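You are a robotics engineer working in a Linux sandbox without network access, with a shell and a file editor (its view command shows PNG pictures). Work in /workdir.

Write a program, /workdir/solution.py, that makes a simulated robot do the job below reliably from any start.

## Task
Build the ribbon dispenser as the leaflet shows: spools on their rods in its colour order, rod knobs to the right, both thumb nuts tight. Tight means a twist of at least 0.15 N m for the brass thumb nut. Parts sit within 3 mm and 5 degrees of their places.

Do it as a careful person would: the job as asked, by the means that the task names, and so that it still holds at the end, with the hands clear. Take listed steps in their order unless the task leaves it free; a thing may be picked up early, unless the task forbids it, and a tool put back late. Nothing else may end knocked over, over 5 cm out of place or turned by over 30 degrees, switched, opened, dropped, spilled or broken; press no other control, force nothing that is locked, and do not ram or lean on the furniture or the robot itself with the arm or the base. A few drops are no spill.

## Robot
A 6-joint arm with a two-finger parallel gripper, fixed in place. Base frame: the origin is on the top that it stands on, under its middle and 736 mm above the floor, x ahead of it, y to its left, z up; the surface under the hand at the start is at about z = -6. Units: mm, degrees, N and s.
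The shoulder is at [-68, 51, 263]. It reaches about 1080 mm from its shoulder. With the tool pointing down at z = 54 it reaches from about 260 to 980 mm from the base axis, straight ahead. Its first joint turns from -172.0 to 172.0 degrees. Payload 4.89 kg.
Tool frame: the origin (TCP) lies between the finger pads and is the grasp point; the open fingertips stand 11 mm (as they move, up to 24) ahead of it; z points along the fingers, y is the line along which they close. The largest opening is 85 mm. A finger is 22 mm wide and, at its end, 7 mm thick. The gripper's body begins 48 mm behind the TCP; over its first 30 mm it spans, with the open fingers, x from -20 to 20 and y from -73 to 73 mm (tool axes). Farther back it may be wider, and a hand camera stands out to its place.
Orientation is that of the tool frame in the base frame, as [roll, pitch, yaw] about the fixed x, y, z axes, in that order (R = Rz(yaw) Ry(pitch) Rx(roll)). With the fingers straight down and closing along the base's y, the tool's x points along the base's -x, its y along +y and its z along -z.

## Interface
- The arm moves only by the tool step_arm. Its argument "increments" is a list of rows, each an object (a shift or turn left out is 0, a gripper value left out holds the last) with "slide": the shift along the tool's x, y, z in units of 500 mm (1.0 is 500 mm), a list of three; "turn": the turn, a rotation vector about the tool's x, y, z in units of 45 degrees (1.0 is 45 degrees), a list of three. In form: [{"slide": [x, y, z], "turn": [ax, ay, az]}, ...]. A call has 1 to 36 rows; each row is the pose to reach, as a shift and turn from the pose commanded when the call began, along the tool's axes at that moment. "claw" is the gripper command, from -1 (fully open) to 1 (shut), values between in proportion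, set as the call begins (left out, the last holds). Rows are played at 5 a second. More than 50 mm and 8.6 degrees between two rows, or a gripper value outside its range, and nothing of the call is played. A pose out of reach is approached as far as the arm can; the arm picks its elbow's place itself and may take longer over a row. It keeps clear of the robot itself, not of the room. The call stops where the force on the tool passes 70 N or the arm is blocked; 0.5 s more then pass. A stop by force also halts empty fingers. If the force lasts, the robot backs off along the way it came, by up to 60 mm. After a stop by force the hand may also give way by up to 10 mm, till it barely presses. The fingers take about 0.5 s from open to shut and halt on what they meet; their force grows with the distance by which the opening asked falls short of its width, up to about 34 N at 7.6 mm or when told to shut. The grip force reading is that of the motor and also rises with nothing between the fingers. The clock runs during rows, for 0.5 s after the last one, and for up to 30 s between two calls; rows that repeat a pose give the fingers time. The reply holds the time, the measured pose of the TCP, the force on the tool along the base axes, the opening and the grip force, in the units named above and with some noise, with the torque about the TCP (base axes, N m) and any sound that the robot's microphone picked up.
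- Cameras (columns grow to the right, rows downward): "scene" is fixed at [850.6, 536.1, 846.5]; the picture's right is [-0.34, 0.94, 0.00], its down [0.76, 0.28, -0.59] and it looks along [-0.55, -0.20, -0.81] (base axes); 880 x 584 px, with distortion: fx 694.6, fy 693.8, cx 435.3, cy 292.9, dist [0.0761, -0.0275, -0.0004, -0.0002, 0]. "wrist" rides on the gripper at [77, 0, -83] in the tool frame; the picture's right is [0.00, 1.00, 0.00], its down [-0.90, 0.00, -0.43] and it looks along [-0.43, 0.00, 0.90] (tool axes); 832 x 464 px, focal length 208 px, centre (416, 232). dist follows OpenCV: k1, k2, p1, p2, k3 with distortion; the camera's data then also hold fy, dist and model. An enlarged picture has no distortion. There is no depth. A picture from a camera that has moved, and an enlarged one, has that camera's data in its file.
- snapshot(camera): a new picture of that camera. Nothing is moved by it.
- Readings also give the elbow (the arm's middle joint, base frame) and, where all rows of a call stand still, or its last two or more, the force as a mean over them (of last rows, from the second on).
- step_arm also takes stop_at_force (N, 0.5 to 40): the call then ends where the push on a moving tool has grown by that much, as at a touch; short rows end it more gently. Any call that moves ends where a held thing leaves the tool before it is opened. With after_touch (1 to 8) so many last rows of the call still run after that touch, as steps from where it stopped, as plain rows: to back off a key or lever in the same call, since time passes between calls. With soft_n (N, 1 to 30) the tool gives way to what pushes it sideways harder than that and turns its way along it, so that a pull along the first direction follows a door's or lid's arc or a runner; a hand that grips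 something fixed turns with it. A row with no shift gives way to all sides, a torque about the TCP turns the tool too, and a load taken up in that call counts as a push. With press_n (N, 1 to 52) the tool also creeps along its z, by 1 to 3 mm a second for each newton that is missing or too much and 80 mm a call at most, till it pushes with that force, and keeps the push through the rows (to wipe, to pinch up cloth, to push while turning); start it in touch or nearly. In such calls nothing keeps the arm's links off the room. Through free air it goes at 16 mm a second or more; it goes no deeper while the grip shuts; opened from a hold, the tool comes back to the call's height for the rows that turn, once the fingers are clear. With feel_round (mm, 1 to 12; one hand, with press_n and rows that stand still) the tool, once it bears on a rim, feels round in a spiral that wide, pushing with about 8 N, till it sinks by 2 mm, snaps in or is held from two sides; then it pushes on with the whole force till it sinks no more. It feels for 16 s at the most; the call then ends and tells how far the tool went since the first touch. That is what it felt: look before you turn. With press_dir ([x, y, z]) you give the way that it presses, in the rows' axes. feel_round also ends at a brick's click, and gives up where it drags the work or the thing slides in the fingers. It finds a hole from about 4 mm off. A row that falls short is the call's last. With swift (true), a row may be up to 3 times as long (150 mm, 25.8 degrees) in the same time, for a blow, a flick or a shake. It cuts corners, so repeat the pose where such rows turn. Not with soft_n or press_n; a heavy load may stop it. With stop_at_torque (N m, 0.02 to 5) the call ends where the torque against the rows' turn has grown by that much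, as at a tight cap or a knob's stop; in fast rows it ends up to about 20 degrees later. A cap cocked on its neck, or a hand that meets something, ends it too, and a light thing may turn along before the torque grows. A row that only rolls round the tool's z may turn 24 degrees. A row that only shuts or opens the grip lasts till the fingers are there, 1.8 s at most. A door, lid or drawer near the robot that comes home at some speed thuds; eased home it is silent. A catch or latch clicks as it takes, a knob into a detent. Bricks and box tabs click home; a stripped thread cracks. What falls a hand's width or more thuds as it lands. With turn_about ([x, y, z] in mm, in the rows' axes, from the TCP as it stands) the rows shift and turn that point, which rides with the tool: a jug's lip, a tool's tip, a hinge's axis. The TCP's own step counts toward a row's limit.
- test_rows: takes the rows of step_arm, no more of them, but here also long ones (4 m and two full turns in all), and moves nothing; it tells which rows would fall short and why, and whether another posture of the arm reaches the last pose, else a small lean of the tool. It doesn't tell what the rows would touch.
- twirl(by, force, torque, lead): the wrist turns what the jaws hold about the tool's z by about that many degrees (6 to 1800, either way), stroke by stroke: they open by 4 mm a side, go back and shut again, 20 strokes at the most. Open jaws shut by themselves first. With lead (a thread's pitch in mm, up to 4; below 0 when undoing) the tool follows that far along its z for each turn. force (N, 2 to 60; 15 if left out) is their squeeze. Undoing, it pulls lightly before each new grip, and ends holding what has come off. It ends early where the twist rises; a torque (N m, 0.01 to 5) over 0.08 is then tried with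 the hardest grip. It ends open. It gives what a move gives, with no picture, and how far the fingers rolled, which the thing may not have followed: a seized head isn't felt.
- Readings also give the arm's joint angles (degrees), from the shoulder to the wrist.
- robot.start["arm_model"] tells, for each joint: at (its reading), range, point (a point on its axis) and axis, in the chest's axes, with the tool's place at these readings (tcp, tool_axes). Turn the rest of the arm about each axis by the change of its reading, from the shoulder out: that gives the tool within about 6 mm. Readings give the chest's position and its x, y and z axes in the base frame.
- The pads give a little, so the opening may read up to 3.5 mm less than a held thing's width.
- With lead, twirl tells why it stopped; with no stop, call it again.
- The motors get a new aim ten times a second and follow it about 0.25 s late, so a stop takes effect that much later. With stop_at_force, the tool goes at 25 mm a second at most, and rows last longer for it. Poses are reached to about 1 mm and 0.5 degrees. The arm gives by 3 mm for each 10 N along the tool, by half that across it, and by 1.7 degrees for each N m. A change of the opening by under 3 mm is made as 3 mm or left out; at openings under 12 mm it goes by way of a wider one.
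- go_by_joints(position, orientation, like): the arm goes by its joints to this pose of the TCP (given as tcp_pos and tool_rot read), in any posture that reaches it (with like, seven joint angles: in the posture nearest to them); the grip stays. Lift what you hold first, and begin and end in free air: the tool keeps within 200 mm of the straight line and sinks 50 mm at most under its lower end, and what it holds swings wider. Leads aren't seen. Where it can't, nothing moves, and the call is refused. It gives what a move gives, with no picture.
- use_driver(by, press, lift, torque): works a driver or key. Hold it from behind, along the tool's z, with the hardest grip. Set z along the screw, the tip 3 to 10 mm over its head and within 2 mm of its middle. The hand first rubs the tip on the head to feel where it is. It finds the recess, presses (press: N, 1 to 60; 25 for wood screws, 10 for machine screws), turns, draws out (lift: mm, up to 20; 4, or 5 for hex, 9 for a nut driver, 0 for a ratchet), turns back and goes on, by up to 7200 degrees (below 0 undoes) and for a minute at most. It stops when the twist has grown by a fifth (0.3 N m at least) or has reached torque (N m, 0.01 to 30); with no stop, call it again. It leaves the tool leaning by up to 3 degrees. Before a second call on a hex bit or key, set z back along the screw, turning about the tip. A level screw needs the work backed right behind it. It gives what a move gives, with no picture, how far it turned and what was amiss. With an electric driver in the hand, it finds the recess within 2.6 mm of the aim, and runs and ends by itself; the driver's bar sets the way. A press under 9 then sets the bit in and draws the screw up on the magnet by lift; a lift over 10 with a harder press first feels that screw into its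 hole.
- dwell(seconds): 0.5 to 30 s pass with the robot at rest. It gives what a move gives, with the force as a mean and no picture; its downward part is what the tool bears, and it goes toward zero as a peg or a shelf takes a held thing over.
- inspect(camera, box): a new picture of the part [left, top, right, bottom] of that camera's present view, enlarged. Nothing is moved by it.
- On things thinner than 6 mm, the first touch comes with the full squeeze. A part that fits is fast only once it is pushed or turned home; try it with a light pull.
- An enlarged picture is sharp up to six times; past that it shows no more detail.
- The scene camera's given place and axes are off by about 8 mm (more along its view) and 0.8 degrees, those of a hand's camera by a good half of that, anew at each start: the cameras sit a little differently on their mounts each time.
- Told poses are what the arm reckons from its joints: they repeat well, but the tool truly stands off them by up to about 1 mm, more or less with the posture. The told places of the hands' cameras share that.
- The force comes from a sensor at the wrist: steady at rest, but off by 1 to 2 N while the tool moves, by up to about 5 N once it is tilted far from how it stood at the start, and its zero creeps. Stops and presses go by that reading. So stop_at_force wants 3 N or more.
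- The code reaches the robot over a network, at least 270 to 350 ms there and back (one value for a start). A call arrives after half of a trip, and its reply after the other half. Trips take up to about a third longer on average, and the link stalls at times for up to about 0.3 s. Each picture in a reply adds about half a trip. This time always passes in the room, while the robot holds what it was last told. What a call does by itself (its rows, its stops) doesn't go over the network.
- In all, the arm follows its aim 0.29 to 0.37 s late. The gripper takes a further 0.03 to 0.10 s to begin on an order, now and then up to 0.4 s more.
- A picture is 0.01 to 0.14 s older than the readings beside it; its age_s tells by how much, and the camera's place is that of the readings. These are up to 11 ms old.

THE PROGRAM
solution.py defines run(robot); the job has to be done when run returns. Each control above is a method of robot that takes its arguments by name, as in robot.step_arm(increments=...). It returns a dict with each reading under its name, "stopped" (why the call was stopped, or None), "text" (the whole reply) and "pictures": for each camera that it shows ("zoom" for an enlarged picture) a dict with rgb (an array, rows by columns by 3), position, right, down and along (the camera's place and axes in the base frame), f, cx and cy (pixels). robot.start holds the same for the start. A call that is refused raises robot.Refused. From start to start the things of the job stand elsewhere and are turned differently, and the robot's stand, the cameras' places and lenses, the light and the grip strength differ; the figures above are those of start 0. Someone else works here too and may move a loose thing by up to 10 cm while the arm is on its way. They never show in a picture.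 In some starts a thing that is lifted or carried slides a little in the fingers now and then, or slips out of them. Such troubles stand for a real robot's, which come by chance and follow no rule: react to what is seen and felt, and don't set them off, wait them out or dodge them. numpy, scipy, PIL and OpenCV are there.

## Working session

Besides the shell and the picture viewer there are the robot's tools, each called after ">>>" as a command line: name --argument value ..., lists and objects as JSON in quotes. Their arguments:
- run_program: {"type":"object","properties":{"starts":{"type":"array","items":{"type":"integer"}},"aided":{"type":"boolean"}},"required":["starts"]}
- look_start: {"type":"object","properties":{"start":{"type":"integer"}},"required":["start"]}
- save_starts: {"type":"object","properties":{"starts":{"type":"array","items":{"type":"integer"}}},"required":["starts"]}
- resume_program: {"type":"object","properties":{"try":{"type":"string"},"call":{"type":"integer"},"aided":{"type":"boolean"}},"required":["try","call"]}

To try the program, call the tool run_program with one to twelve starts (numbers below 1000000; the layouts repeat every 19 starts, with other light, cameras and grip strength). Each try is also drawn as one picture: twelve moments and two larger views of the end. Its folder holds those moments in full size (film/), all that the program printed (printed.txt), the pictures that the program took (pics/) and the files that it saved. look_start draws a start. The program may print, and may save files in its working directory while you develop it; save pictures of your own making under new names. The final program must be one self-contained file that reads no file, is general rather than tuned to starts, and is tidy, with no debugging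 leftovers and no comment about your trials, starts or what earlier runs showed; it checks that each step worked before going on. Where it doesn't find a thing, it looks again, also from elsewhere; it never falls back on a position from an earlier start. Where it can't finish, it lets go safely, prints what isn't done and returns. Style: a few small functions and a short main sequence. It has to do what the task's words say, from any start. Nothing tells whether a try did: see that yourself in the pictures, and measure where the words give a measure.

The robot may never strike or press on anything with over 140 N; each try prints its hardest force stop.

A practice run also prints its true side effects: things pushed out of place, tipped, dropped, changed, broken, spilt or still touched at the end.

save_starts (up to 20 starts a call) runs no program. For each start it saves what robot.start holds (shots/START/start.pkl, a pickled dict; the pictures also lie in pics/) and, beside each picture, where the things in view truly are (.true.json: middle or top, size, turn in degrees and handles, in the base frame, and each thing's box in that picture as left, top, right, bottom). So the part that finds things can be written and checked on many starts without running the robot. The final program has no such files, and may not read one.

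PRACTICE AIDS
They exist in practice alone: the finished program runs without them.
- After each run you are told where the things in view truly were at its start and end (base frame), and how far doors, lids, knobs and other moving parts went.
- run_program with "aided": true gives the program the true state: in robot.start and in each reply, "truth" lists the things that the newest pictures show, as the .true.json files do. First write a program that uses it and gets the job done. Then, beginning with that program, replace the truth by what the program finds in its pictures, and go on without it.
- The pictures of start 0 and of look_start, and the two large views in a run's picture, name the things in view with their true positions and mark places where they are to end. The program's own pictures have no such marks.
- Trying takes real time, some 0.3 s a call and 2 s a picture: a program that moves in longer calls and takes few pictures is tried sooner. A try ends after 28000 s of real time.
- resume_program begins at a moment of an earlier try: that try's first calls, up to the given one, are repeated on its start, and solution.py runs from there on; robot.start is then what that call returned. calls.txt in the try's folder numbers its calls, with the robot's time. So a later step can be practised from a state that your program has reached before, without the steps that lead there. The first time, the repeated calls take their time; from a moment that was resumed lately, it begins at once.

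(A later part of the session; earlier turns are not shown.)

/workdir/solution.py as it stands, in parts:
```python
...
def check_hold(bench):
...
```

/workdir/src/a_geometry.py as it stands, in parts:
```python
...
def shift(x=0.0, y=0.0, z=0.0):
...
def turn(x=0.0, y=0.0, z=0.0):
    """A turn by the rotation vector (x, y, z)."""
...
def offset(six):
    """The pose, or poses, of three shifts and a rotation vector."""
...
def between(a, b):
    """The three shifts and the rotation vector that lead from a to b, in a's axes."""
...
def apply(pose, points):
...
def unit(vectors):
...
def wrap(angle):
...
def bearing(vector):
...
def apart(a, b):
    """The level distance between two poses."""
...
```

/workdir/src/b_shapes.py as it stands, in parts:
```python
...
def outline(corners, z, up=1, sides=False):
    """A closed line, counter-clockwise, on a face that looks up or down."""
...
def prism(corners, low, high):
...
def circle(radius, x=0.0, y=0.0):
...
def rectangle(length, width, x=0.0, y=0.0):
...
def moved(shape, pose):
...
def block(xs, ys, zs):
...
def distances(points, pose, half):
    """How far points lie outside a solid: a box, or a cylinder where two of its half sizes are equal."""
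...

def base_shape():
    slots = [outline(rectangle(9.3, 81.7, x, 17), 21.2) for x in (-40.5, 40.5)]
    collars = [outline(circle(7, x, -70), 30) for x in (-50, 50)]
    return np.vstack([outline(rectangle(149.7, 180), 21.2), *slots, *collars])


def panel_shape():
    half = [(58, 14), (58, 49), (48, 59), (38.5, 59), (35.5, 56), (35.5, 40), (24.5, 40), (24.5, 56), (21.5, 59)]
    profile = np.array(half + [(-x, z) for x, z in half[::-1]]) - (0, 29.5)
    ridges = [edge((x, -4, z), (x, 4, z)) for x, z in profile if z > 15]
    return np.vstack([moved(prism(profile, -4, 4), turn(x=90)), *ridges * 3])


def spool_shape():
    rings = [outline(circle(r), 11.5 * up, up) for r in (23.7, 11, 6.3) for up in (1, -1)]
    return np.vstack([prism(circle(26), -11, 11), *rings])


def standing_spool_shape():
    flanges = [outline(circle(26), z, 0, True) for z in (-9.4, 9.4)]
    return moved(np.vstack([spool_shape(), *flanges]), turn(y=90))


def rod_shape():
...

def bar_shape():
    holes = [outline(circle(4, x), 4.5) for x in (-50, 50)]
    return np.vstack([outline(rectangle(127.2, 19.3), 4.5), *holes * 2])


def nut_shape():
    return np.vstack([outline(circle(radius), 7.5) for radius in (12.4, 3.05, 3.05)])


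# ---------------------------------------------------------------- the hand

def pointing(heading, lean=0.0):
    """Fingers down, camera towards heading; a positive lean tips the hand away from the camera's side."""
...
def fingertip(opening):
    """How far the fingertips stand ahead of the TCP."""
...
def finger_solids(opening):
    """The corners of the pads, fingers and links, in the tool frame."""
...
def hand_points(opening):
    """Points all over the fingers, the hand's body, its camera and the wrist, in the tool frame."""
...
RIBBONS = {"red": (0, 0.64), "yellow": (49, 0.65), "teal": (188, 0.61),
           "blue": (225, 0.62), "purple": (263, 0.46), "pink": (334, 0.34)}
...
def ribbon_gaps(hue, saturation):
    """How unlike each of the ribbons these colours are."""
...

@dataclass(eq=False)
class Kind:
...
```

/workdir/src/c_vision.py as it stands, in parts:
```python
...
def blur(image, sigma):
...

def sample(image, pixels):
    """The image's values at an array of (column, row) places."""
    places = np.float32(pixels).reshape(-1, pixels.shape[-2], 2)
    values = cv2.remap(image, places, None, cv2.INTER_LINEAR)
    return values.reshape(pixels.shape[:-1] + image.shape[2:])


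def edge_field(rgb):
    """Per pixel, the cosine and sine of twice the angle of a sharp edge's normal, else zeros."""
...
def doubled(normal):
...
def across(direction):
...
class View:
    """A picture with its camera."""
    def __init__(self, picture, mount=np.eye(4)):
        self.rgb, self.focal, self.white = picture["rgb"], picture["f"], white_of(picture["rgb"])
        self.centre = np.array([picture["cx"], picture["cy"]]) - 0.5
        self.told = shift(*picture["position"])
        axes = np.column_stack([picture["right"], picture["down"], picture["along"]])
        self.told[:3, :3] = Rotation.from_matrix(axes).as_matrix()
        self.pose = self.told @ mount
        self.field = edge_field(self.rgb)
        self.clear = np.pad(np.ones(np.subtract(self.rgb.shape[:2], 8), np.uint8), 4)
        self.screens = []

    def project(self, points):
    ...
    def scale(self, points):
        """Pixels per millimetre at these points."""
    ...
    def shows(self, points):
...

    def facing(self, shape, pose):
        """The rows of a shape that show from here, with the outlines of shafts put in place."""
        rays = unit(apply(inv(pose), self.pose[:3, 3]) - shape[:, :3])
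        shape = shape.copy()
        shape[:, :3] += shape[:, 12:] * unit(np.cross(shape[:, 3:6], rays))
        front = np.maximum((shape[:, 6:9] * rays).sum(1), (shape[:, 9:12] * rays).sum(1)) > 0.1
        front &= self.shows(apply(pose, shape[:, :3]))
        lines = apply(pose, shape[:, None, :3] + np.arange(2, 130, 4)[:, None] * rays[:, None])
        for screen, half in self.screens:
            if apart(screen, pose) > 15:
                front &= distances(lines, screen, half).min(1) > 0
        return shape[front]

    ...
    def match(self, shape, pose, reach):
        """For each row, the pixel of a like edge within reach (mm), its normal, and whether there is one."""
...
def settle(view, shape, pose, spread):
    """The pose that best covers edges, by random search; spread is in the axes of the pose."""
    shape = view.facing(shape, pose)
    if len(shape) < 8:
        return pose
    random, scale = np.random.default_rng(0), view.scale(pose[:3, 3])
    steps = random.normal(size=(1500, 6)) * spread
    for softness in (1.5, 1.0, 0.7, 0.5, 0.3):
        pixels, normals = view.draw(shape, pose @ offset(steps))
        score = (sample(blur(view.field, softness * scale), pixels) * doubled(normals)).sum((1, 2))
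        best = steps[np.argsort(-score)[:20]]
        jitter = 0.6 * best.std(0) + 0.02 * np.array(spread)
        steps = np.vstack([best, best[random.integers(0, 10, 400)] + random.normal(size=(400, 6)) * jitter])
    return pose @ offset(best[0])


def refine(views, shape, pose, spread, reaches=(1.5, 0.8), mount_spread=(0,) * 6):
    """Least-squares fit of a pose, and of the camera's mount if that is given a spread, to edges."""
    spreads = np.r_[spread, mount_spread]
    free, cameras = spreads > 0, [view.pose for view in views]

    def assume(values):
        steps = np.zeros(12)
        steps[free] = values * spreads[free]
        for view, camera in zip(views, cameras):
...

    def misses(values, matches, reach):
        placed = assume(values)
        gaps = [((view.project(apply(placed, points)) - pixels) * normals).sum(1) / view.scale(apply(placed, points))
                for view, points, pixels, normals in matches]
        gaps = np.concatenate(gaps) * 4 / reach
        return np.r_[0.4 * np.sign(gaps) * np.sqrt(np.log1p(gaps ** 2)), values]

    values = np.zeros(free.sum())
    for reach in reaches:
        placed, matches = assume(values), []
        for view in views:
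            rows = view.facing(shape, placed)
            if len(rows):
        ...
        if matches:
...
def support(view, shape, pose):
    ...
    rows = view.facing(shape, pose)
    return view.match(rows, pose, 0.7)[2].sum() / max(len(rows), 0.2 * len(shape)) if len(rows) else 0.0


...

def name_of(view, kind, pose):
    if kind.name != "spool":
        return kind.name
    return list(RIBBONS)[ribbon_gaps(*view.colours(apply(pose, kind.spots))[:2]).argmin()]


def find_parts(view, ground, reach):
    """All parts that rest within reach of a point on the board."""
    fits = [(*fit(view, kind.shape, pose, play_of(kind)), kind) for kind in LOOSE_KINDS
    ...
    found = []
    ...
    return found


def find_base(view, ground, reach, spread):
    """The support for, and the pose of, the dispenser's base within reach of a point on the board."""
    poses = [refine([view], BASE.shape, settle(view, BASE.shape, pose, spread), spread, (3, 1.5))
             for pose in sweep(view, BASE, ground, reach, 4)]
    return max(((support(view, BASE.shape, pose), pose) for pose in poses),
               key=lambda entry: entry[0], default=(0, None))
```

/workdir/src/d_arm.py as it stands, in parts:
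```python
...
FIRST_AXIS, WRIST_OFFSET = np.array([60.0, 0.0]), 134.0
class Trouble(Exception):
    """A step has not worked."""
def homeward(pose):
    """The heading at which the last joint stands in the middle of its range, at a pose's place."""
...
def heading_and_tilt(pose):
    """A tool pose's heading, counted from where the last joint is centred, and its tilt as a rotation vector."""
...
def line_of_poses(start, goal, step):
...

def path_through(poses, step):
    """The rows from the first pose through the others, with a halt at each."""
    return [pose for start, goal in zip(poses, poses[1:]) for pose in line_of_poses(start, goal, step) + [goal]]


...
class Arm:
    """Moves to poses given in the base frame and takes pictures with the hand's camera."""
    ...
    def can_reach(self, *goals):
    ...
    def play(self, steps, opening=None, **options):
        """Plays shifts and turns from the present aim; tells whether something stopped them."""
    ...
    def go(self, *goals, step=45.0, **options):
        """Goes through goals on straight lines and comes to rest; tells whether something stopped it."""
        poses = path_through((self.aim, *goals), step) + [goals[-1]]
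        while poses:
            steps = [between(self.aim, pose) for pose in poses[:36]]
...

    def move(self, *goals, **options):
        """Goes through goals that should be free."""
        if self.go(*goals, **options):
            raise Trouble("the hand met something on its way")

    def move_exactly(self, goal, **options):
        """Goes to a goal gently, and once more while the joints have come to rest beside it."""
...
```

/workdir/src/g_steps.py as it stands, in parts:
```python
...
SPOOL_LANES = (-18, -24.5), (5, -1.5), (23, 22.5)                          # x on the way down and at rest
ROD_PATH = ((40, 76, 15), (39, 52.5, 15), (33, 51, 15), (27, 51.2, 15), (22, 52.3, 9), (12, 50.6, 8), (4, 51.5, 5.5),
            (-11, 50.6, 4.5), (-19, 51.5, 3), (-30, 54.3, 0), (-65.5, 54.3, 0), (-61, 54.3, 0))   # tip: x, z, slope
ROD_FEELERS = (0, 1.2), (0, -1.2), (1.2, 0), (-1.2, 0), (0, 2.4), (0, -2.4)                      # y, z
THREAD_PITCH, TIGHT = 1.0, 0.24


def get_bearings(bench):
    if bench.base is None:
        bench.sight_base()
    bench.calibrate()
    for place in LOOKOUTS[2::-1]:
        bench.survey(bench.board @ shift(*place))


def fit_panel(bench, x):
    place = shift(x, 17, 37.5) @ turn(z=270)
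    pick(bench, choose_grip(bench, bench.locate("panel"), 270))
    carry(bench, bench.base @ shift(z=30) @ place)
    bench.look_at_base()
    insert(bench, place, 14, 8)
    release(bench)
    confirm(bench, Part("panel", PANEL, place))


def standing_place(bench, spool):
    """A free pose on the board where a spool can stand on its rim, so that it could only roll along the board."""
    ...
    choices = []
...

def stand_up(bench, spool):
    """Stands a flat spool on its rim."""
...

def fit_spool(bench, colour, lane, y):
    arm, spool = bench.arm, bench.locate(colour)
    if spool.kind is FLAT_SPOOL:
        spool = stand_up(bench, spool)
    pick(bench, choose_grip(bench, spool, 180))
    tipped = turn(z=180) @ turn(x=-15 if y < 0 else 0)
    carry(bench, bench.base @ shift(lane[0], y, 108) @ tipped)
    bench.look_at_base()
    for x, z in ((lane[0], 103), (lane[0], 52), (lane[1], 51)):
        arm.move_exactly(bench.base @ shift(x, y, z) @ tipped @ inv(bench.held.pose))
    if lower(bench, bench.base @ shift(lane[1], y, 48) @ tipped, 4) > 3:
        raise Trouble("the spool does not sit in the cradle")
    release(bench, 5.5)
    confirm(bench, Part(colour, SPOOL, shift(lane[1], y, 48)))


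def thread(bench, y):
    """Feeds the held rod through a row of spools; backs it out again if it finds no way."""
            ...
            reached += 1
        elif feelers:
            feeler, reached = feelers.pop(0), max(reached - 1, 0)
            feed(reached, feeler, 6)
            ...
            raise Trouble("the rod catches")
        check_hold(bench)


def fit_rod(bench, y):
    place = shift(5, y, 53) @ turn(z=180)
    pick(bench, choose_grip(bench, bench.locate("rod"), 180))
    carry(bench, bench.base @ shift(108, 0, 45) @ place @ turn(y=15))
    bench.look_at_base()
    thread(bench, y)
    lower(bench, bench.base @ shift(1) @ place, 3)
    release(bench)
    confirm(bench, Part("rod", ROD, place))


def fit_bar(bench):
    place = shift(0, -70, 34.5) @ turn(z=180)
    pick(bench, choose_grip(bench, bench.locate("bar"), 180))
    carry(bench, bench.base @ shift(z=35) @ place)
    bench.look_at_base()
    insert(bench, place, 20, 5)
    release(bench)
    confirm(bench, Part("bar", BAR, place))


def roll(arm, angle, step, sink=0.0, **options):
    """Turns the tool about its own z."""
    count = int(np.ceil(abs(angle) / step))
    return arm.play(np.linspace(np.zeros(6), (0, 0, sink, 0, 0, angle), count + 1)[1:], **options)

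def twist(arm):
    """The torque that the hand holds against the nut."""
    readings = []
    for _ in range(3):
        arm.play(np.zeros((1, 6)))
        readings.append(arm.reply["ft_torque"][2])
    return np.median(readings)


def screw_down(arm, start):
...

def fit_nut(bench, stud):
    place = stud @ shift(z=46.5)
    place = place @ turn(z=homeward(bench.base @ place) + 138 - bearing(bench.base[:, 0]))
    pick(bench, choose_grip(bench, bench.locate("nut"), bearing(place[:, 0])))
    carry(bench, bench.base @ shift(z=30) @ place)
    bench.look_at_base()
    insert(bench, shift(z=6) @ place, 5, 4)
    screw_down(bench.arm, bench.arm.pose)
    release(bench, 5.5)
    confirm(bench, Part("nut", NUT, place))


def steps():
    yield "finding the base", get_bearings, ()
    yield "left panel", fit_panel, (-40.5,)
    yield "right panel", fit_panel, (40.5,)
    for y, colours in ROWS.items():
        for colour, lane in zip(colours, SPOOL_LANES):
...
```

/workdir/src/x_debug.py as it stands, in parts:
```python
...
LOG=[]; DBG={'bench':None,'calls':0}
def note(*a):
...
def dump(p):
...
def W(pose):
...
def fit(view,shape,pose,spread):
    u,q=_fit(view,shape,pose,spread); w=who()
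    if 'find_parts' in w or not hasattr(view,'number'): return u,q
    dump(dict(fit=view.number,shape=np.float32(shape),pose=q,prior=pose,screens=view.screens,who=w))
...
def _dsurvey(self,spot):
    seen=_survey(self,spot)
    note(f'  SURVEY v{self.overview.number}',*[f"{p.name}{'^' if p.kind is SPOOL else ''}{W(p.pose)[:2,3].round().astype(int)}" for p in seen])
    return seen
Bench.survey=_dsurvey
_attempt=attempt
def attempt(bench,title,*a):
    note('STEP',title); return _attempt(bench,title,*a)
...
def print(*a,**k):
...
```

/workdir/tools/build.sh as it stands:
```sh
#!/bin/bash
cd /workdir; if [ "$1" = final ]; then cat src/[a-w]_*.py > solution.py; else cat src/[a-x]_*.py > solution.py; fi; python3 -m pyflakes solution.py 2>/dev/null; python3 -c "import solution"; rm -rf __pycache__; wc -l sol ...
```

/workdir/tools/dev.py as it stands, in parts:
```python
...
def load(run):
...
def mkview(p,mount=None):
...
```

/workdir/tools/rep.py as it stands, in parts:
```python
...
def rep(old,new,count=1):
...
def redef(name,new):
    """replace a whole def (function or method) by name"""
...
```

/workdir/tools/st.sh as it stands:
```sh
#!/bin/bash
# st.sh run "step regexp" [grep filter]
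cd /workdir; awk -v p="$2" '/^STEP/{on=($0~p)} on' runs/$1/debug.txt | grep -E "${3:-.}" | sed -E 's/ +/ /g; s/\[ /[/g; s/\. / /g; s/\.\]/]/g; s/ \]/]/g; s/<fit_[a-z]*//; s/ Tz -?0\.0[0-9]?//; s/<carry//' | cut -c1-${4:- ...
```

```bash
cd /workdir && wc -l src/*; tools/st.sh 019_start8 "right nut" "FIT|lower|PRINT" 125 | sed 's/ F \[[^]]*\]//' | head -40;  tools/st.sh 019_start3 "left nut" "confirm"; tools/st.sh 019_start5 "right nut" "twist|STOP|confirm|base" | sed 's/ F \[[^]]*\]//' | awk '/twist/{printf "%s ", $8; next} {print}'; python3 - <<'E'
exec(open('/workdir/tools/dev.py').read())
P=[p for p in load('019_start12') if 'rgb' in p]; T=P[12]['board']; ims=[]
for n in range(8):
    v=mkview(P[n]); u,q=find_base(v,P[n]['board'][:3,3],120,(5,5,8,1,1,2)); print(n,round(u,2),between(T,q),between(T,P[n]['board'])[:3])
print(between(np.eye(4),P[12]['mount']))
E
python3 tools/fits.py 019_start3 96,97,99 019_start8 105,106 cols=4 crop=250 sc=0.8
```

```text
   66 src/a_geometry.py
  193 src/b_shapes.py
  246 src/c_vision.py
  121 src/d_arm.py
  133 src/e_bench.py
  138 src/f_handling.py
  199 src/g_steps.py
   75 src/x_debug.py
 1171 total
 FIT v103 hover_over<pick 0.96 [-57.4 -150.9 7.5] d [-0 0.1 0 0 0 -0] -true brass thum [0.2 0.8 -0.4] tilt 0
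 FIT v104 trace<pick 0.90 [-57.4 -151.4 7.7] d [0.4 -0.3 0.2 0.1 -0.2 1.6] -true brass thum [0.2 0.3 -0.2] tilt 0
 FIT v105 look_at_held 0.97 [50.6 -68.6 76.5] d [-0.4 -0.3 0.5 0 -0.2 -0] -true brass thum [-0.5 1.3 -0.4] tilt 0
 FIT v105 look_at_held 1.00 [49.6 -67.4 74.8] d [-1.2 -0.4 2.2 -0 -2.1 -0] -true brass thum [-1.5 2.5 -2.1] tilt 0
 FIT v106 look_at_base 0.88 [1.1 0.6 25.7] d [1.1 0.2 0.7 0 0 0] -true dispenser [0.6 0.4 0.8] tilt 0
 #782 t1308 lower<insert [51.6 -70.4 79.8] op 26.2 STOP
 #786 t1314 lower<insert [52.7 -70.4 79.7] op 26.2 STOP
 #788 t1318 lower<insert [50 -70.1 78.9] op 26.2 STOP
 #790 t1321 lower<insert [51.4 -68.8 79.7] op 26.2 STOP
 #792 t1324 lower<insert [51.7 -71.3 79.8] op 26.2 STOP
PRINT right nut: the part does not go in.
 FIT v107 look_at_held 0.95 [-57.7 -150.6 51.7] d [-0 -0 0 0 -0.6 -0] -true brass thum [-0 1.1 -1.2] tilt 0
 FIT v107 look_at_held 0.95 [-58.9 -149 49.5] d [-1.2 -0.1 2.4 -0 -2.9 0] -true brass thum [-1.3 2.7 -3.4] tilt 0
 #798 t1336 lower<let_go [-57.1 -152 29.6] op 26.2 STOP
 FIT v109 hover_over<pick 0.96 [-56.9 -151.8 7.5] d [0.2 0.1 0 0 0 -0] -true brass thum [0.7 -0.1 -0.4] tilt 0
 FIT v110 trace<pick 0.95 [-56.6 -152 8] d [0.4 -0.1 0.5 -0.3 -0.3 1.7] -true brass thum [0.1 -0.3 0.1] tilt 0
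 FIT v111 look_at_held 0.95 [50.7 -69 77] d [-0.5 -0.4 0.3 -0 -0.2 0] -true brass thum [-0.3 0.9 -0.8] tilt 0
 FIT v111 look_at_held 0.95 [49.6 -67.7 75.2] d [-1.4 -0.4 2.2 0 -2.4 0] -true brass thum [-1.5 2.2 -2.7] tilt 0
 FIT v112 look_at_base 0.85 [0.7 0.8 23.8] d [-0.4 0.2 -1.2 0 0 0.1] -true dispenser [0.2 0.6 -1.1] tilt 0
 #818 t1373 lower<insert [51 -69.4 79.5] op 25.9 STOP
 #820 t1376 lower<insert [51.6 -69.9 79.7] op 25.9 STOP
 #823 t1381 lower<insert [49.6 -69.6 78.6] op 25.9 STOP
 #825 t1384 lower<insert [50.8 -68.4 79.6] op 25.9 STOP
 #827 t1387 lower<insert [51 -69.8 79.6] op 25.9 STOP
PRINT right nut: the part does not go in.
 FIT v113 look_at_held 0.97 [-58.3 -151.4 52.3] d [-0.7 0 0.7 -0 -0 0] -true brass thum [-0.7 1.2 -1.6] tilt 1
 FIT v113 look_at_held 1.00 [-59.3 -150.2 50.5] d [-1.6 0 2.4 -0 -1.9 0] -true brass thum [-1.6 2.5 -3.4] tilt 1
 #832 t1398 lower<let_go [-56.6 -153 29.7] op 25.9 STOP
 FIT v115 hover_over<pick 0.98 [-56.2 -153.2 7.5] d [0.2 0.1 0 0 0 -0] -true brass thum [0.5 0.5 -0.4] tilt 0
 FIT v116 trace<pick 0.90 [-56.3 -153.4 7.9] d [0.1 -0.2 0.4 -0.2 -0.6 1.3] -true brass thum [0.3 -0.7 -0] tilt 0
 FIT v117 look_at_held 0.97 [51.6 -69.1 75.1] d [-0.1 -0.5 0.3 0 0.5 0] -true brass thum [0.5 -0.2 -0.8] tilt 0
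 FIT v117 look_at_held 0.97 [51.6 -69.1 75.3] d [0.3 -0.5 0.1 0 -0.6 0] -true brass thum [0.5 -0.2 -0.6] tilt 0
 FIT v118 look_at_base 0.90 [1.1 0.6 25] d [0.5 -0.2 -0 0 0 0] -true dispenser [0.6 0.4 0.1] tilt 0
 #852 t1436 lower<insert [51 -69.4 80.3] op 25.9 STOP
 #854 t1439 lower<insert [51.7 -70 80.2] op 25.9 STOP
 #859 t1448 lower<insert [50.3 -70.1 75.3] op 25.9 STOP
 FIT v119 confirm 0.85 [50.2 -70.8 47.7] d [0.4 -1.9 1.2 1.2 2.3 0.9] -true brass thum [0.1 0.1 0.8] tilt 0
PRINT The dispenser is built.
 FIT v99 confirm 0.96 [-50.8 -69.9 47.9] d [0 -0.4 0.9 -0.3 -0.3 -5.1] -true brass thum [0.5 -0.7 0.6] tilt 0
 FIT v107 look_at_base 1.00 [-0.6 -0.4 24.4] d [0.4 -0.9 -0.6 0 0 -0] -true dispenser [-0.3 0.6 -1.6] tilt 0
 #573 t1087 lower<insert [49.3 -70 74.7] op 25.1 STOP
 #609 t1189 roll<screw_down [48.8 -70.9 68.2] Tz -0.11 op 26.2 STOP stopped in row 18: the torque grew by the amount asked; the comma
25.1 25.1 25.1 25.1 25.1 25.1 25.1 25.1 25.1 0.11 0.11 25.1 25.1 25.1 25.1 0.12 0.13 0.13 0.22 0.15 0.15 0.2 0.18 0.18 0.25 0.19 0.21 0.28 0.22 0.22 0.25 0.19 0.17 0.2 0.16 0.15 0.17 0.13 0.13 0.12 26.2 26.2 0.13 26.2 26.2 26.2 26.2 26.2 26.2 26.2 26.2 -0.1 25.8 -0.11 25.8 25.8 -0.17 -0.15 -0.11 -0.12  #698 t1303 roll<screw_down [48.8 -70.3 68.8] Tz -0.14 op 25.8 STOP stopped in row 2: the torque grew by the amount asked; the comma
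0.13 0.11 0.2 0.13 0.2 0.18 0.15 26.2 0.13 26.2 0.1 26.2 26.2 26.2 -0.11 25.8 -0.11 25.8 25.8 -0.12 -0.15 25.5 -0.12 -0.22 25.1 25.1 25.1 0.16 0.15 0.13 0.19 0.23 0.16 0.26 0.21 0.21 0.22 0.15 0.14 0.19 0.17 0.15 0.23 0.15 0.11 0.12 0.11 26.2 26.2 26.2 26.2 26.2 26.2 26.2 25.8 25.8 -0.1 25.8 -0.12 -0.14  #787 t1415 roll<screw_down [48.5 -70.8 68.4] op 25.5 STOP stopped in row 2: the torque grew by the amount asked; the commanded pose 
0.26 0.25 0.13  FIT v108 confirm 1.00 [49.2 -71.1 48] d [0.3 -0.7 2.1 -0.1 0.7 -0.8] -true brass thum [0.4 0.1 1] tilt 0
0 0.56 [ -2.87 -21.1    8.23   0.39   0.62   0.03] [  2.49 -11.2   -6.88]
1 0.55 [ -2.81 -21.08   8.2    0.38   0.49   0.04] [  2.49 -11.2   -6.88]
2 0.95 [-2.8   4.55  8.26  0.47  0.26  0.09] [  2.49 -11.2   -6.88]
3 0.97 [-2.65 -1.05  9.6   0.3   0.33  0.2 ] [  2.49 -11.2   -6.88]
4 0.88 [-4.52 -2.78  8.13  0.14  0.36  0.19] [  2.49 -11.2   -6.88]
5 0.92 [ 2.63  0.78  9.31 -0.08  0.17  0.08] [  2.49 -11.2   -6.88]
6 0.97 [ 2.8  -4.55  8.37 -0.33  0.19  0.1 ] [  2.49 -11.2   -6.88]
7 0.44 [122.76  40.42   5.65  -2.59  -1.62 179.26] [0. 0. 0.]
[ 2.41 -0.58  9.15 -0.33  0.05  0.15]
```

View /tmp/m.png

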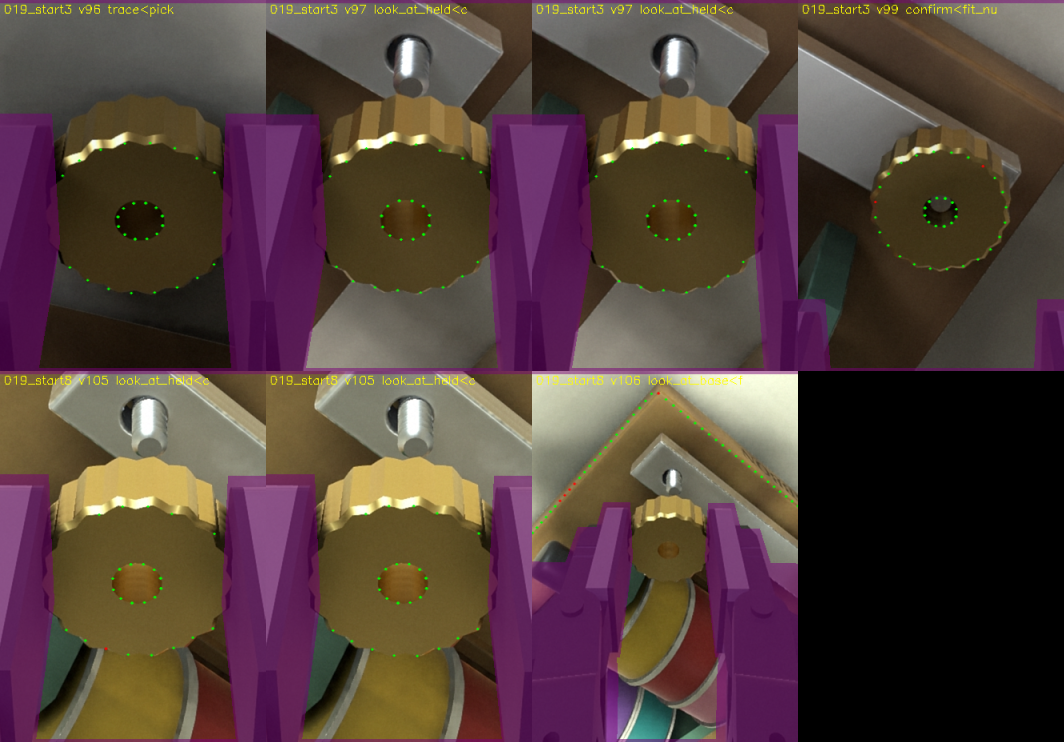

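```bash
cd /workdir && cp -r src /tmp/src_v1 && python3 - <<'E'
exec(open('tools/rep.py').read())
redef('standing_spool_shape','')
redef('spool_shape','''
def spool_shape():
    rings = [outline(circle(r), 11.5 * up, up) for r in (23.7, 11, 6.3) for up in (1, -1)]
    flanges = [outline(circle(26), z, 0, True) for z in (-9.4, 9.4)]
    return np.vstack([prism(circle(26), -11, 11), *rings, *flanges])
''')
rep('''    return np.vstack([moved(prism(profile, -4, 4), turn(x=90)), *ridges * 3])''','''    faces = moved(prism(profile, -4, 4), turn(x=90))
    return np.vstack([faces[(faces[:, 2] > 0) | (abs(faces[:, 0]) > 40)], *ridges * 3])''')
redef('bar_shape','''
def bar_shape():
    lines = [rectangle(127.2, 19.3)] + [circle(4, x) for x in (-50, 50)] * 2
    return np.vstack([outline(line, 4.5 * up, up) for line in lines for up in (1, -1)])
''')
redef('nut_shape','''
def nut_shape():
    holes = [outline(circle(3.05), 7.5 * up, up) for up in (1, -1)]
    return np.vstack([prism(circle(12.4), -7.5, 7.5), *holes * 2])
''')
rep('''def base_shape():''','''def body_points(half):
    """Points all through a solid."""
    points = block(*(np.linspace(-size, size, 2 * int(size / 8) + 3) for size in half))
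    return points[distances(points, np.eye(4), half) < 2]


def base_shape():''')
b=open('src/b_shapes.py').read()
b=b[:b.index('@dataclass')]+'''# A way of lying: its pose over the board, and how far a first guess at it may be off, in the part's axes.
Rest = namedtuple("Rest", "pose play", defaults=[(2.5, 2.5, 0, 0, 0, 2)])
# A way of holding: the tool's pose, the width held and the opening on the way there. A grip with which
# the part cannot be fitted names the pose in which to put it down, ready for the grip listed before it.
Grip = namedtuple("Grip", "tool width opening put_down", defaults=[None])
Part = namedtuple("Part", "name kind pose play", defaults=[(1.5, 1.5, 1.5, 1, 1, 1)])


@dataclass(eq=False)
class Kind:
    """What is known of one kind of part, in a frame at its middle."""
    name: str
    shape: np.ndarray
    half: tuple                 # half its size
    spots: np.ndarray           # where its colours are read
    looks: object               # the test of those colours
    twins: list                 # the turns that leave it as it is
    rests: list                 # how it is laid out
    tilts: tuple = ()           # about its x, at which to look for it once it has fallen
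    grips: tuple = ()
    support: float = 0.55       # the share of its edges that a picture has to show
    rack: tuple = None          # half the size of the rack on which it is laid out


def upright(width, depth):
    """A grip from above, with the fingertips this far under the part's middle."""
    return shift(z=fingertip(width) - depth) @ pointing(0)


def slanted(width, depth):
    """A grip that lets the hand give the part a quarter turn, with the pads' corners this far under its middle."""
    return shift(z=-depth) @ pointing(0, 45) @ shift(11, 0, -fingertip(width))


def symmetries(step, flips=(0, 180)):
    return [turn(z=angle) @ turn(x=flip) for angle in range(0, 360, step) for flip in flips]


BASE = Kind("base", base_shape(), (75, 90, 22), np.zeros((1, 3)), any_colour, [np.eye(4)],
            [Rest(shift(z=z)) for z in (-9, 0, 9)])
PANEL = Kind("panel", panel_shape(), (58, 4, 29.5), block((-45, -15, 0, 15, 45), (0,), (20,)), green,
             symmetries(180, (0,)), [Rest(shift(z=31.5))], (0, 30, 55, 75, 90, 110, 130),
             (Grip(shift(z=29.5) @ pointing(0), 8, 30),
              Grip(shift(-22, 0, 18) @ pointing(0, 45), 8, 30),
              Grip(turn(x=-90) @ slanted(59, 2.3), 59, 76, shift(z=58) @ turn(y=90) @ turn(x=90)),
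              Grip(turn(x=-90) @ upright(59, 2.3), 59, 72, shift(z=4) @ turn(x=90))),
             support=0.42, rack=(50, 15, 16))
SPOOL = Kind("spool", spool_shape(), (26, 26, 11), np.pad(circle(3) * 5, ((0, 0), (0, 1))), ribbon, symmetries(10),
             [Rest(shift(z=11), (2.5, 2.5, 2, 6, 6, 0)), Rest(shift(z=26) @ turn(y=90), (0, 6, 2.5, 5, 0, 0))],
             (0, 25, 50, 70, 90),
             (Grip(turn(y=-90) @ upright(52, 6), 52, 72),
              Grip(slanted(52, 8), 52, 68, shift(z=26) @ turn(y=90)),
              Grip(upright(52, 4), 52, 62, shift(z=11))))
ROD = Kind("rod", rod_shape(), (67, 8.5, 8.5),
           np.vstack([block((-62, -56, -50), (-5, 5), (3,)), block((-75, -60, -45), (-16, 16), (0,)),
                      block(range(-35, 60, 12), (0,), (2,))]), steel_with_knob,
           [turn(x=angle) for angle in (0, -25, 25)], [Rest(shift(z=17))], (0,),
           (Grip(shift(-56) @ pointing(0, 20) @ shift(-3, 0, 8 - fingertip(17)), 17, 32),
            Grip(shift(-56) @ pointing(0, 20) @ shift(-1, 0, 3 - fingertip(17)), 17, 28),
            Grip(upright(10, 4), 10, 24, shift(z=7) @ turn(y=1.8))), rack=(42, 20, 19))
BAR = Kind("bar", bar_shape(), (64, 10, 4.5), block((-36, -12, 12, 36), (-4, 4), (0,)), steel, symmetries(180),
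           [Rest(shift(z=16.5))], (0, 35), (Grip(upright(20, 3), 20, 34),), rack=(42, 20, 19))
NUT = Kind("nut", nut_shape(), (13, 13, 7.5), np.zeros((1, 3)), any_colour, symmetries(10),
           [Rest(shift(z=7.5))], (0, 40, 90),
           (Grip(upright(26, 1.5), 26, 42), Grip(shift(-5) @ slanted(26, 5), 26, 40, shift(z=7.5))))
KINDS = {kind.name: kind for kind in (PANEL, SPOOL, ROD, BAR, NUT)}


def fallen_rests(kind):
    """How a part may lie once it has fallen: on the board, or on top of something."""
    points = body_points(kind.half)
    return [Rest(shift(z=floor - apply(turn(x=tilt), points)[:, 2].min()) @ turn(x=tilt), (4, 4, 4, 7, 7, 7))
            for tilt in kind.tilts for floor in (0, 14, 28, 48)]


def squared(kind, pose):
    """A round part's pose, turned about its axis till its y is level; an axis all but upright or level is made so."""
    if kind is ROD:
        return pose @ turn(x=-np.degrees(np.arctan2(pose[2, 1], pose[2, 2])))
    if kind not in (SPOOL, NUT):
        return pose
    tilt = np.degrees(np.arctan2(norm(pose[:2, 2]), pose[2, 2]))
    square = 90 * round(tilt / 90)
    level_y = turn(z=bearing(pose[:, 2])) @ turn(y=square if abs(tilt - square) < 5 else tilt)
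    return shift(*pose[:3, 3]) @ level_y
'''
open('src/b_shapes.py','w').write(b)

redef('sample','''
def sample(image, pixels):
    """The image's values at an array of (column, row) places."""
    count = pixels.size // 2
    places = np.resize(np.float32(pixels), (count // 512 + 1, 512, 2))
    values = cv2.remap(image, places, None, cv2.INTER_LINEAR)
    return values.reshape(-1, *image.shape[2:])[:count].reshape(pixels.shape[:-1] + image.shape[2:])
''')
rep("        self.screens = []\n","        self.screens, self.layers = [], {}\n")
rep('''    def facing(self''','''    def layer(self, middle, reach):
        """The edge field, in cells of 2 mm, of the picture laid onto the level plane through a point."""
        if (*middle, reach) not in self.layers:
            line = np.arange(-reach, reach + 1.0)
            pixels = self.project(np.dstack([*np.meshgrid(line, line), np.zeros((len(line),) * 2)]) + middle)
            field = edge_field(sample(self.rgb, pixels)) * sample(self.clear, pixels)[..., None]
            self.layers[(*middle, reach)] = cv2.split(blur(field, 1.5)[::2, ::2])
        return self.layers[(*middle, reach)]

    def facing(self''')
redef('sweep','''
def sweep(view, kind, rest, ground, reach, count):
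    """The likeliest poses of a thing that rests in a certain way within reach of a point on the board."""
    shape = moved(kind.shape, rest.pose)
    shape = shape[(abs(shape[:, 5]) < 0.7) & (shape[:, [8, 11]].max(1) > 0.4)]
    shape[:, :2] += shape[:, 12:] * across(shape[:, 3:5])
    shape = shape[np.linspace(0, len(shape) - 1, min(len(shape), 70)).astype(int)]
    margin, cells = int(norm(kind.half) / 2) + 2, reach + 1
    layers = [view.layer(ground + (0, 0, z), reach + 2 * margin) for z in 3 * np.round(shape[:, 2] / 3)]
    line = np.arange(-reach, reach + 1.0, 2)
    places = np.dstack([*np.meshgrid(line, line), np.zeros((cells, cells))]) + ground
    period = next(angle for angle in (10, 180, 360)
                  if any(np.allclose(turn(z=angle) @ rest.pose, rest.pose @ twin) for twin in kind.twins))
    best, best_turn = np.zeros((cells, cells), np.float32), np.zeros((cells, cells))
    for angle in range(0, period, 4 if max(kind.half) > 30 else 10):
        turned, score = moved(shape, turn(z=angle)), np.zeros_like(best)
        corners = np.round(turned[:, :2] / 2).astype(int) + margin
        for (column, row), layer, weights in zip(corners, layers, doubled(across(turned[:, 3:5]))):
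            for field, weight in zip(layer, weights / len(shape)):
                cv2.scaleAdd(field[row:row + cells, column:column + cells], weight, score, score)
        better = score > np.maximum(best, 0.035)
        if better.any():
            spots = places[better][:, None] + apply(turn(z=angle) @ rest.pose, kind.spots)
            better[better] = kind.looks(*view.colours(spots))
        best[better], best_turn[better] = score[better], angle
    peaks = (best == cv2.dilate(best, np.ones((9, 9)))) & (best > 0)
    order = np.argsort(-best[peaks])[:count]
    return [shift(*place) @ turn(z=angle) @ rest.pose
            for place, angle in zip(places[peaks][order], best_turn[peaks][order])]
''')
rep('''    """The pose that best covers edges, by random search; spread is in the axes of the pose."""
    shape = view.facing(shape, pose)
    if len(shape) < 8:
        return pose''','''    """The step from a pose that best covers edges, by random search; spread is in the axes of the pose."""
    shape = view.facing(shape, pose)
    if len(shape) < 8:
        return np.zeros(6)''')
rep("    return pose @ offset(best[0])","    return best[0]")
rep("def refine(views, shape, pose, spread, reaches=(1.5, 0.8), mount_spread=(0,) * 6):","def refine(views, shape, pose, spread, reaches, first_step=(0,) * 6, mount_spread=(0,) * 6):")
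rep("    values = np.zeros(free.sum())","    values = np.r_[first_step, np.zeros(6)][free] / spreads[free]")
redef('fit','''
def fit(view, shape, pose, spread, reaches=(1.5, 0.8)):
    """The support for, and the pose of, a shape that is expected near a pose."""
    pose = refine([view], shape, pose, spread, reaches, settle(view, shape, pose, spread))
    return support(view, shape, pose), pose
''')
rep("0.2 * len(shape)","0.16 * len(shape)")
redef('trace','''
def trace(view, shape, seen, pose):
    """The edges of a shape that a picture shows at one pose, shifted so as to lie exactly on it at another."""
    rows = view.facing(shape, seen)
    pixels, _, found = view.match(rows, seen, 0.8)
    points = apply(pose, rows[:, :3])
    points += (pixels - view.project(points)) / view.scale(points)[:, None] @ view.pose[:3, :2].T
    return np.c_[apply(inv(pose), points), rows[:, 3:12], np.zeros(len(rows))][found]
''')
redef('play_of','')
redef('name_of','''
def name_of(view, kind, pose):
    """What the thing at a pose is called, if its colours suit its kind."""
    colours = view.colours(apply(pose, kind.spots))
    if not kind.looks(*colours):
        return None
    return list(RIBBONS)[ribbon_gaps(*colours[:2]).argmin()] if kind is SPOOL else kind.name
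''')
redef('find_parts','''
def best_first(entries):
    return sorted(entries, key=lambda entry: -entry[0])


def find_parts(view, ground, reach):
    """All parts that lie as they are laid out, within reach of a point on the board."""
    fits = [(*fit(view, kind.shape, pose, rest.play), kind, rest) for kind in KINDS.values() for rest in kind.rests
            for pose in sweep(view, kind, rest, ground, reach, 6)]
    found = []
    for share, pose, kind, rest in best_first(fits):
        name = name_of(view, kind, pose)
        if name and share > kind.support and all(apart(pose, other.pose) > 22 for other in found):
            found.append(Part(name, kind, squared(kind, pose), rest.play))
    return found


def find_fallen(views, name, ground, reach, others):
    """A part that may lie in any way, from two views; others are the poses of those like it."""
    def is_it(pose):
        rays = [unit(place[:3, 3] - views[0].pose[:3, 3]) for place in (pose, *others)]
        return name_of(views[0], kind, pose) == name and all(norm(ray - rays[0]) > 0.05 for ray in rays[1:])

    kind, fits = KINDS.get(name, SPOOL), []
    guesses = [fit(views[0], kind.shape, pose, rest.play) for rest in fallen_rests(kind)
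               for pose in list(filter(is_it, sweep(views[0], kind, rest, ground, reach, 40)))[:3]]
    for _, pose in best_first(guesses)[:8]:
        ray = unit(pose[:3, 3] - views[0].pose[:3, 3])
        for depth in range(-16, 17, 8):
            both = refine(views, kind.shape, shift(*depth * ray) @ pose, (8,) * 6, (3, 2, 1.2, 0.8))
            fits.append((np.mean([support(view, kind.shape, both) for view in views]), squared(kind, both)))
    return next((Part(name, kind, pose) for share, pose in best_first(fits) if share > 0.55 and is_it(pose)), None)
''')
redef('find_base','''
def find_base(view, ground, reach, spread):
    """The support for, and the pose of, the dispenser's base within reach of a point on the board."""
    fits = [fit(view, BASE.shape, pose, spread, (3, 1.5))
            for rest in BASE.rests for pose in sweep(view, BASE, rest, ground, reach, 3)]
    return best_first(fits + [(0, None)])[0]
''')
# arm
redef('path_through','''
def path_through(poses, step):
    return [pose for start, goal in zip(poses, poses[1:]) for pose in line_of_poses(start, goal, step)]
''')
rep("step) + [goals[-1]]\n","step) + [goals[-1]] * 2\n")
rep('''            raise Trouble("the hand met something on its way")''','''            raise Trouble("a move was stopped")''')
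E
cat > src/e_bench.py <<'E'


# ---------------------------------------------------------------- the bench

TRAVEL_HEIGHT = 150.0
LOOKOUTS = (-190, -30), (0, -100), (190, -30), (290, -110), (290, 40), (0, 40), (-260, 20), (-230, -150)
STUDS = shift(-50, -70), shift(50, -70)
LEAFLET = shift(0, 330), (260, 150, 270)


def gaze(target, distance, lean, swing=0.0):
    """A tool pose from which the camera has a target in view."""
    return shift(*target[:3, 3]) @ pointing(homeward(target) + swing, lean) @ shift(0.6 * lean - 35, 0, 83 - distance)


def outward(pose):
    """A pose, shifted to the middle of the arm's reach."""
    return shift(*FIRST_AXIS + 480 * unit(pose[:2, 3] - FIRST_AXIS) - pose[:2, 3]) @ pose


class Bench:
    """What the robot knows of the work: where the dispenser and the parts are, and what the hand holds."""

    def __init__(self, robot):
        self.arm = Arm(robot)
        self.board = self.base = None       # the dispenser's frame, as first seen and now
        self.loose, self.racks = [], []
        self.built = []                     # parts with their poses in the dispenser's frame
        self.held = None
        self.lost = None                    # where the part in work was last, if it fell or was missed
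        self.overview = None

    def on_board(self, pose):
        return shift(*pose[:2, 3], self.board[2, 3]) @ turn(z=bearing(pose[:, 0]))

    def parts(self):
        """All parts that are not in the hand."""
        return self.loose + [part._replace(pose=self.base @ part.pose) for part in self.built]

    def solids(self):
        return [(part.pose, part.kind.half) for part in self.parts()]

    def clearance(self, points, own=None):
        """How near points come to anything but the board, and the part and rack at own."""
        solids = [solid for solid in self.solids() + self.racks if own is None or apart(solid[0], own) > 8]
        solids += [(self.base, BASE.half), (self.board @ LEAFLET[0], LEAFLET[1])]
        solids += [(self.base @ stud, (5, 5, 50)) for stud in STUDS]
        return min(distances(points, *solid).min() for solid in solids)

    def look(self, middle, half):
        view = self.arm.look(middle, half)
        view.screens = self.solids()
        return view

    def travel(self, goal, **options):
        """Goes up, across and down to a goal; near the robot, the hand may have to turn farther out."""
        height = max(self.board[2, 3] + TRAVEL_HEIGHT, min(self.arm.aim[2, 3], goal[2, 3]))
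        first, last = (shift(z=max(height - pose[2, 3], 0)) @ pose for pose in (self.arm.aim, goal))
        for detour in ((), (outward(first), outward(last))):
            route = first, first, *detour, last, last, goal
            if self.arm.can_reach(*route):
                return self.arm.move(*route, **options)
        raise Trouble("the arm finds no way")

    def look_down(self, ground, reach, *ways):
        """A view of the board from the first of these distances and leans that is in reach, if any is."""
        for goal in filter(self.arm.can_reach, (gaze(ground, *way) for way in ways)):
            self.travel(goal, opening=85)
            return self.arm.look(ground, (reach, reach, 0))
        return None

    def sight_base(self):
        """Finds the base roughly with the scene camera, and takes the hand over it, high above the leaflet."""
        height, width = self.arm.robot.start["pictures"]["scene"]["rgb"].shape[:2]
        self.arm.move(shift(z=380 - self.arm.aim[2, 3]) @ self.arm.aim, opening=85)
        for swing in (0, 35, -70):
            self.arm.move(turn(z=swing) @ self.arm.aim)
            view = View(self.arm.robot.inspect(camera="scene", box=[0, 0, width, height])["pictures"]["zoom"])
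            share, pose = find_base(view, np.array([400.0, 0, 0]), 600, (5, 5, 6, 0, 0, 2))
            if share > 0.8:
                self.board = self.base = pose
                return self.arm.move(shift(z=380 - pose[2, 3]) @ gaze(pose, 83, 0, -90))
        raise Trouble("the base is not in sight")

    def calibrate(self):
        """Finds the base and the true mount of the hand's camera from five views of the base."""
        middle, views, poses = self.base @ shift(z=22), [], []
        for lean, swing in ((0, -90), (35, -90), (0, 0), (35, 90), (0, 90)):
            self.arm.move(gaze(middle, 200, lean, swing))
            views.append(self.arm.look(middle, (130, 130, 0)))
            share, pose = find_base(views[-1], self.base[:3, 3], 120, (5, 5, 8, 1, 1, 2))
            if share < 0.6:
                raise Trouble("the base is not where it was seen")
            poses.append(pose)
        terms = np.vstack([np.c_[np.eye(3), -view.pose[:3, :3]] for view in views])
        places = np.linalg.lstsq(terms, np.concatenate([pose[:3, 3] for pose in poses]), rcond=None)[0]
        for view in views:
            view.pose = view.pose @ shift(*places[3:])
        pose = refine(views, BASE.shape, shift(*places[:3]) @ turn(z=bearing(poses[-1][:, 0])),
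                      (5, 5, 5, 0, 0, 2), (4, 2, 1, 0.7), mount_spread=(5, 5, 5, 1, 1, 1))
        if min(support(view, BASE.shape, pose) for view in views) < 0.72:
            self.base = self.on_board(poses[-1])
            raise Trouble("the views of the base do not agree")
        self.board = self.base = pose
        self.arm.mount = inv(views[0].told) @ views[0].pose

    def look_at_base(self):
        """Measures the base afresh, as it is loose."""
        view = self.look(self.base @ shift(z=22), (115, 135, 0))
        if self.held:
            view.screens.append((self.arm.pose @ self.held.pose, self.held.part.kind.half))
        share, pose = fit(view, BASE.shape, self.on_board(self.base), (1.5, 1.5, 0.2, 0, 0, 0.7))
        if share < 0.6:
            view.screens = []
            share, pose = find_base(view, self.on_board(self.base)[:3, 3], 120, (3, 3, 3, 0, 0, 2))
            if share > 0.5:
                self.base = self.on_board(pose)
            raise Trouble("the base is not where it was")
        self.base = pose

    def survey(self, spot):
        """Looks down on a spot; notes and returns the loose parts round it."""
        ground = self.on_board(spot)
        view = self.look_down(ground, 185, (340, 15), (300, 0), (280, 30), (260, -15))
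        if not view:
            return []
        seen = [part for part in find_parts(view, ground[:3, 3], 180)
                if distances(self.on_board(part.pose)[:3, 3], self.base, BASE.half) > 0]

        def outdated(old):
            gone = apart(old.pose, ground) < 150 and view.shows(apply(old.pose, old.kind.shape[:, :3])).all()
            return gone or any(apart(old.pose, new.pose) < 22 or old.name == new.name in RIBBONS for new in seen)

        self.loose, self.overview = seen + [part for part in self.loose if not outdated(part)], view
        return seen

    def examine(self, name, spot, others):
        """Looks from two sides for a part that may lie in any way near a spot; notes and returns it."""
        ground = self.on_board(spot)
        views = [self.look_down(ground, 130, *ways) for ways in (((260, 5), (240, -15)), ((260, 30), (240, 35, 90)))]
        if not all(views):
            return None
        for view in views:
            view.screens = [(self.base @ part.pose, part.kind.half) for part in self.built]
        part = find_fallen(views, name, ground[:3, 3], 120, others)
        if part:
            self.loose = [old for old in self.loose if old.name != name or apart(old.pose, part.pose) > 22] + [part]
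        return part

    def locate(self, name):
        """Looks for a part where it was last seen, then all over the board."""
        known = sorted((part.pose for part in self.loose if part.name == name), key=lambda pose: apart(pose, self.base))
        lookouts = [self.board @ shift(*place) for place in LOOKOUTS]
        others = [self.base @ part.pose for part in self.built if part.name == name]
        if self.lost is None:
            for spot in known + lookouts:
                found = [part for part in self.survey(spot) if part.name == name]
                if found:
                    return min(found, key=lambda part: apart(part.pose, spot))
        else:
            known, others = [self.lost], others + known
        for spot in known + lookouts:
            hints = [part.pose for part in self.survey(spot)
                     if part.name == name and all(apart(part.pose, other) > 15 for other in others)]
            for place in hints + [spot]:
                part = self.examine(name, place, others)
                if part:
                    return part
        raise Trouble("the part is not to be found")
E
cat > src/f_handling.py <<'E'


# ---------------------------------------------------------------- handling

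# The part as it lay, the grip on it, its pose in the tool frame and its edges as the camera sees them.
Hold = namedtuple("Hold", "part grip pose edges")


def best_reachable(arm, choices):
    """Of (merit, tool pose, choice) entries, the best choice that the arm reaches."""
    for _, tool, choice in best_first(choices)[:80]:
        if abs(heading_and_tilt(tool)[0] - homeward(tool)) < 160 and arm.can_reach(outward(tool), tool):
            return choice
    raise Trouble("there is no room for the hand")


def choose_grip(bench, part, heading):
    """The grip on a part that has room, is quick to use and lies near a heading, with the part's turn for it."""
    choices = []
    for rank, grip in enumerate(part.kind.grips):
        hand = np.vstack([hand_points(grip.opening), *finger_solids(grip.width)])
        for twin in part.kind.twins:
            tool = part.pose @ twin @ grip.tool
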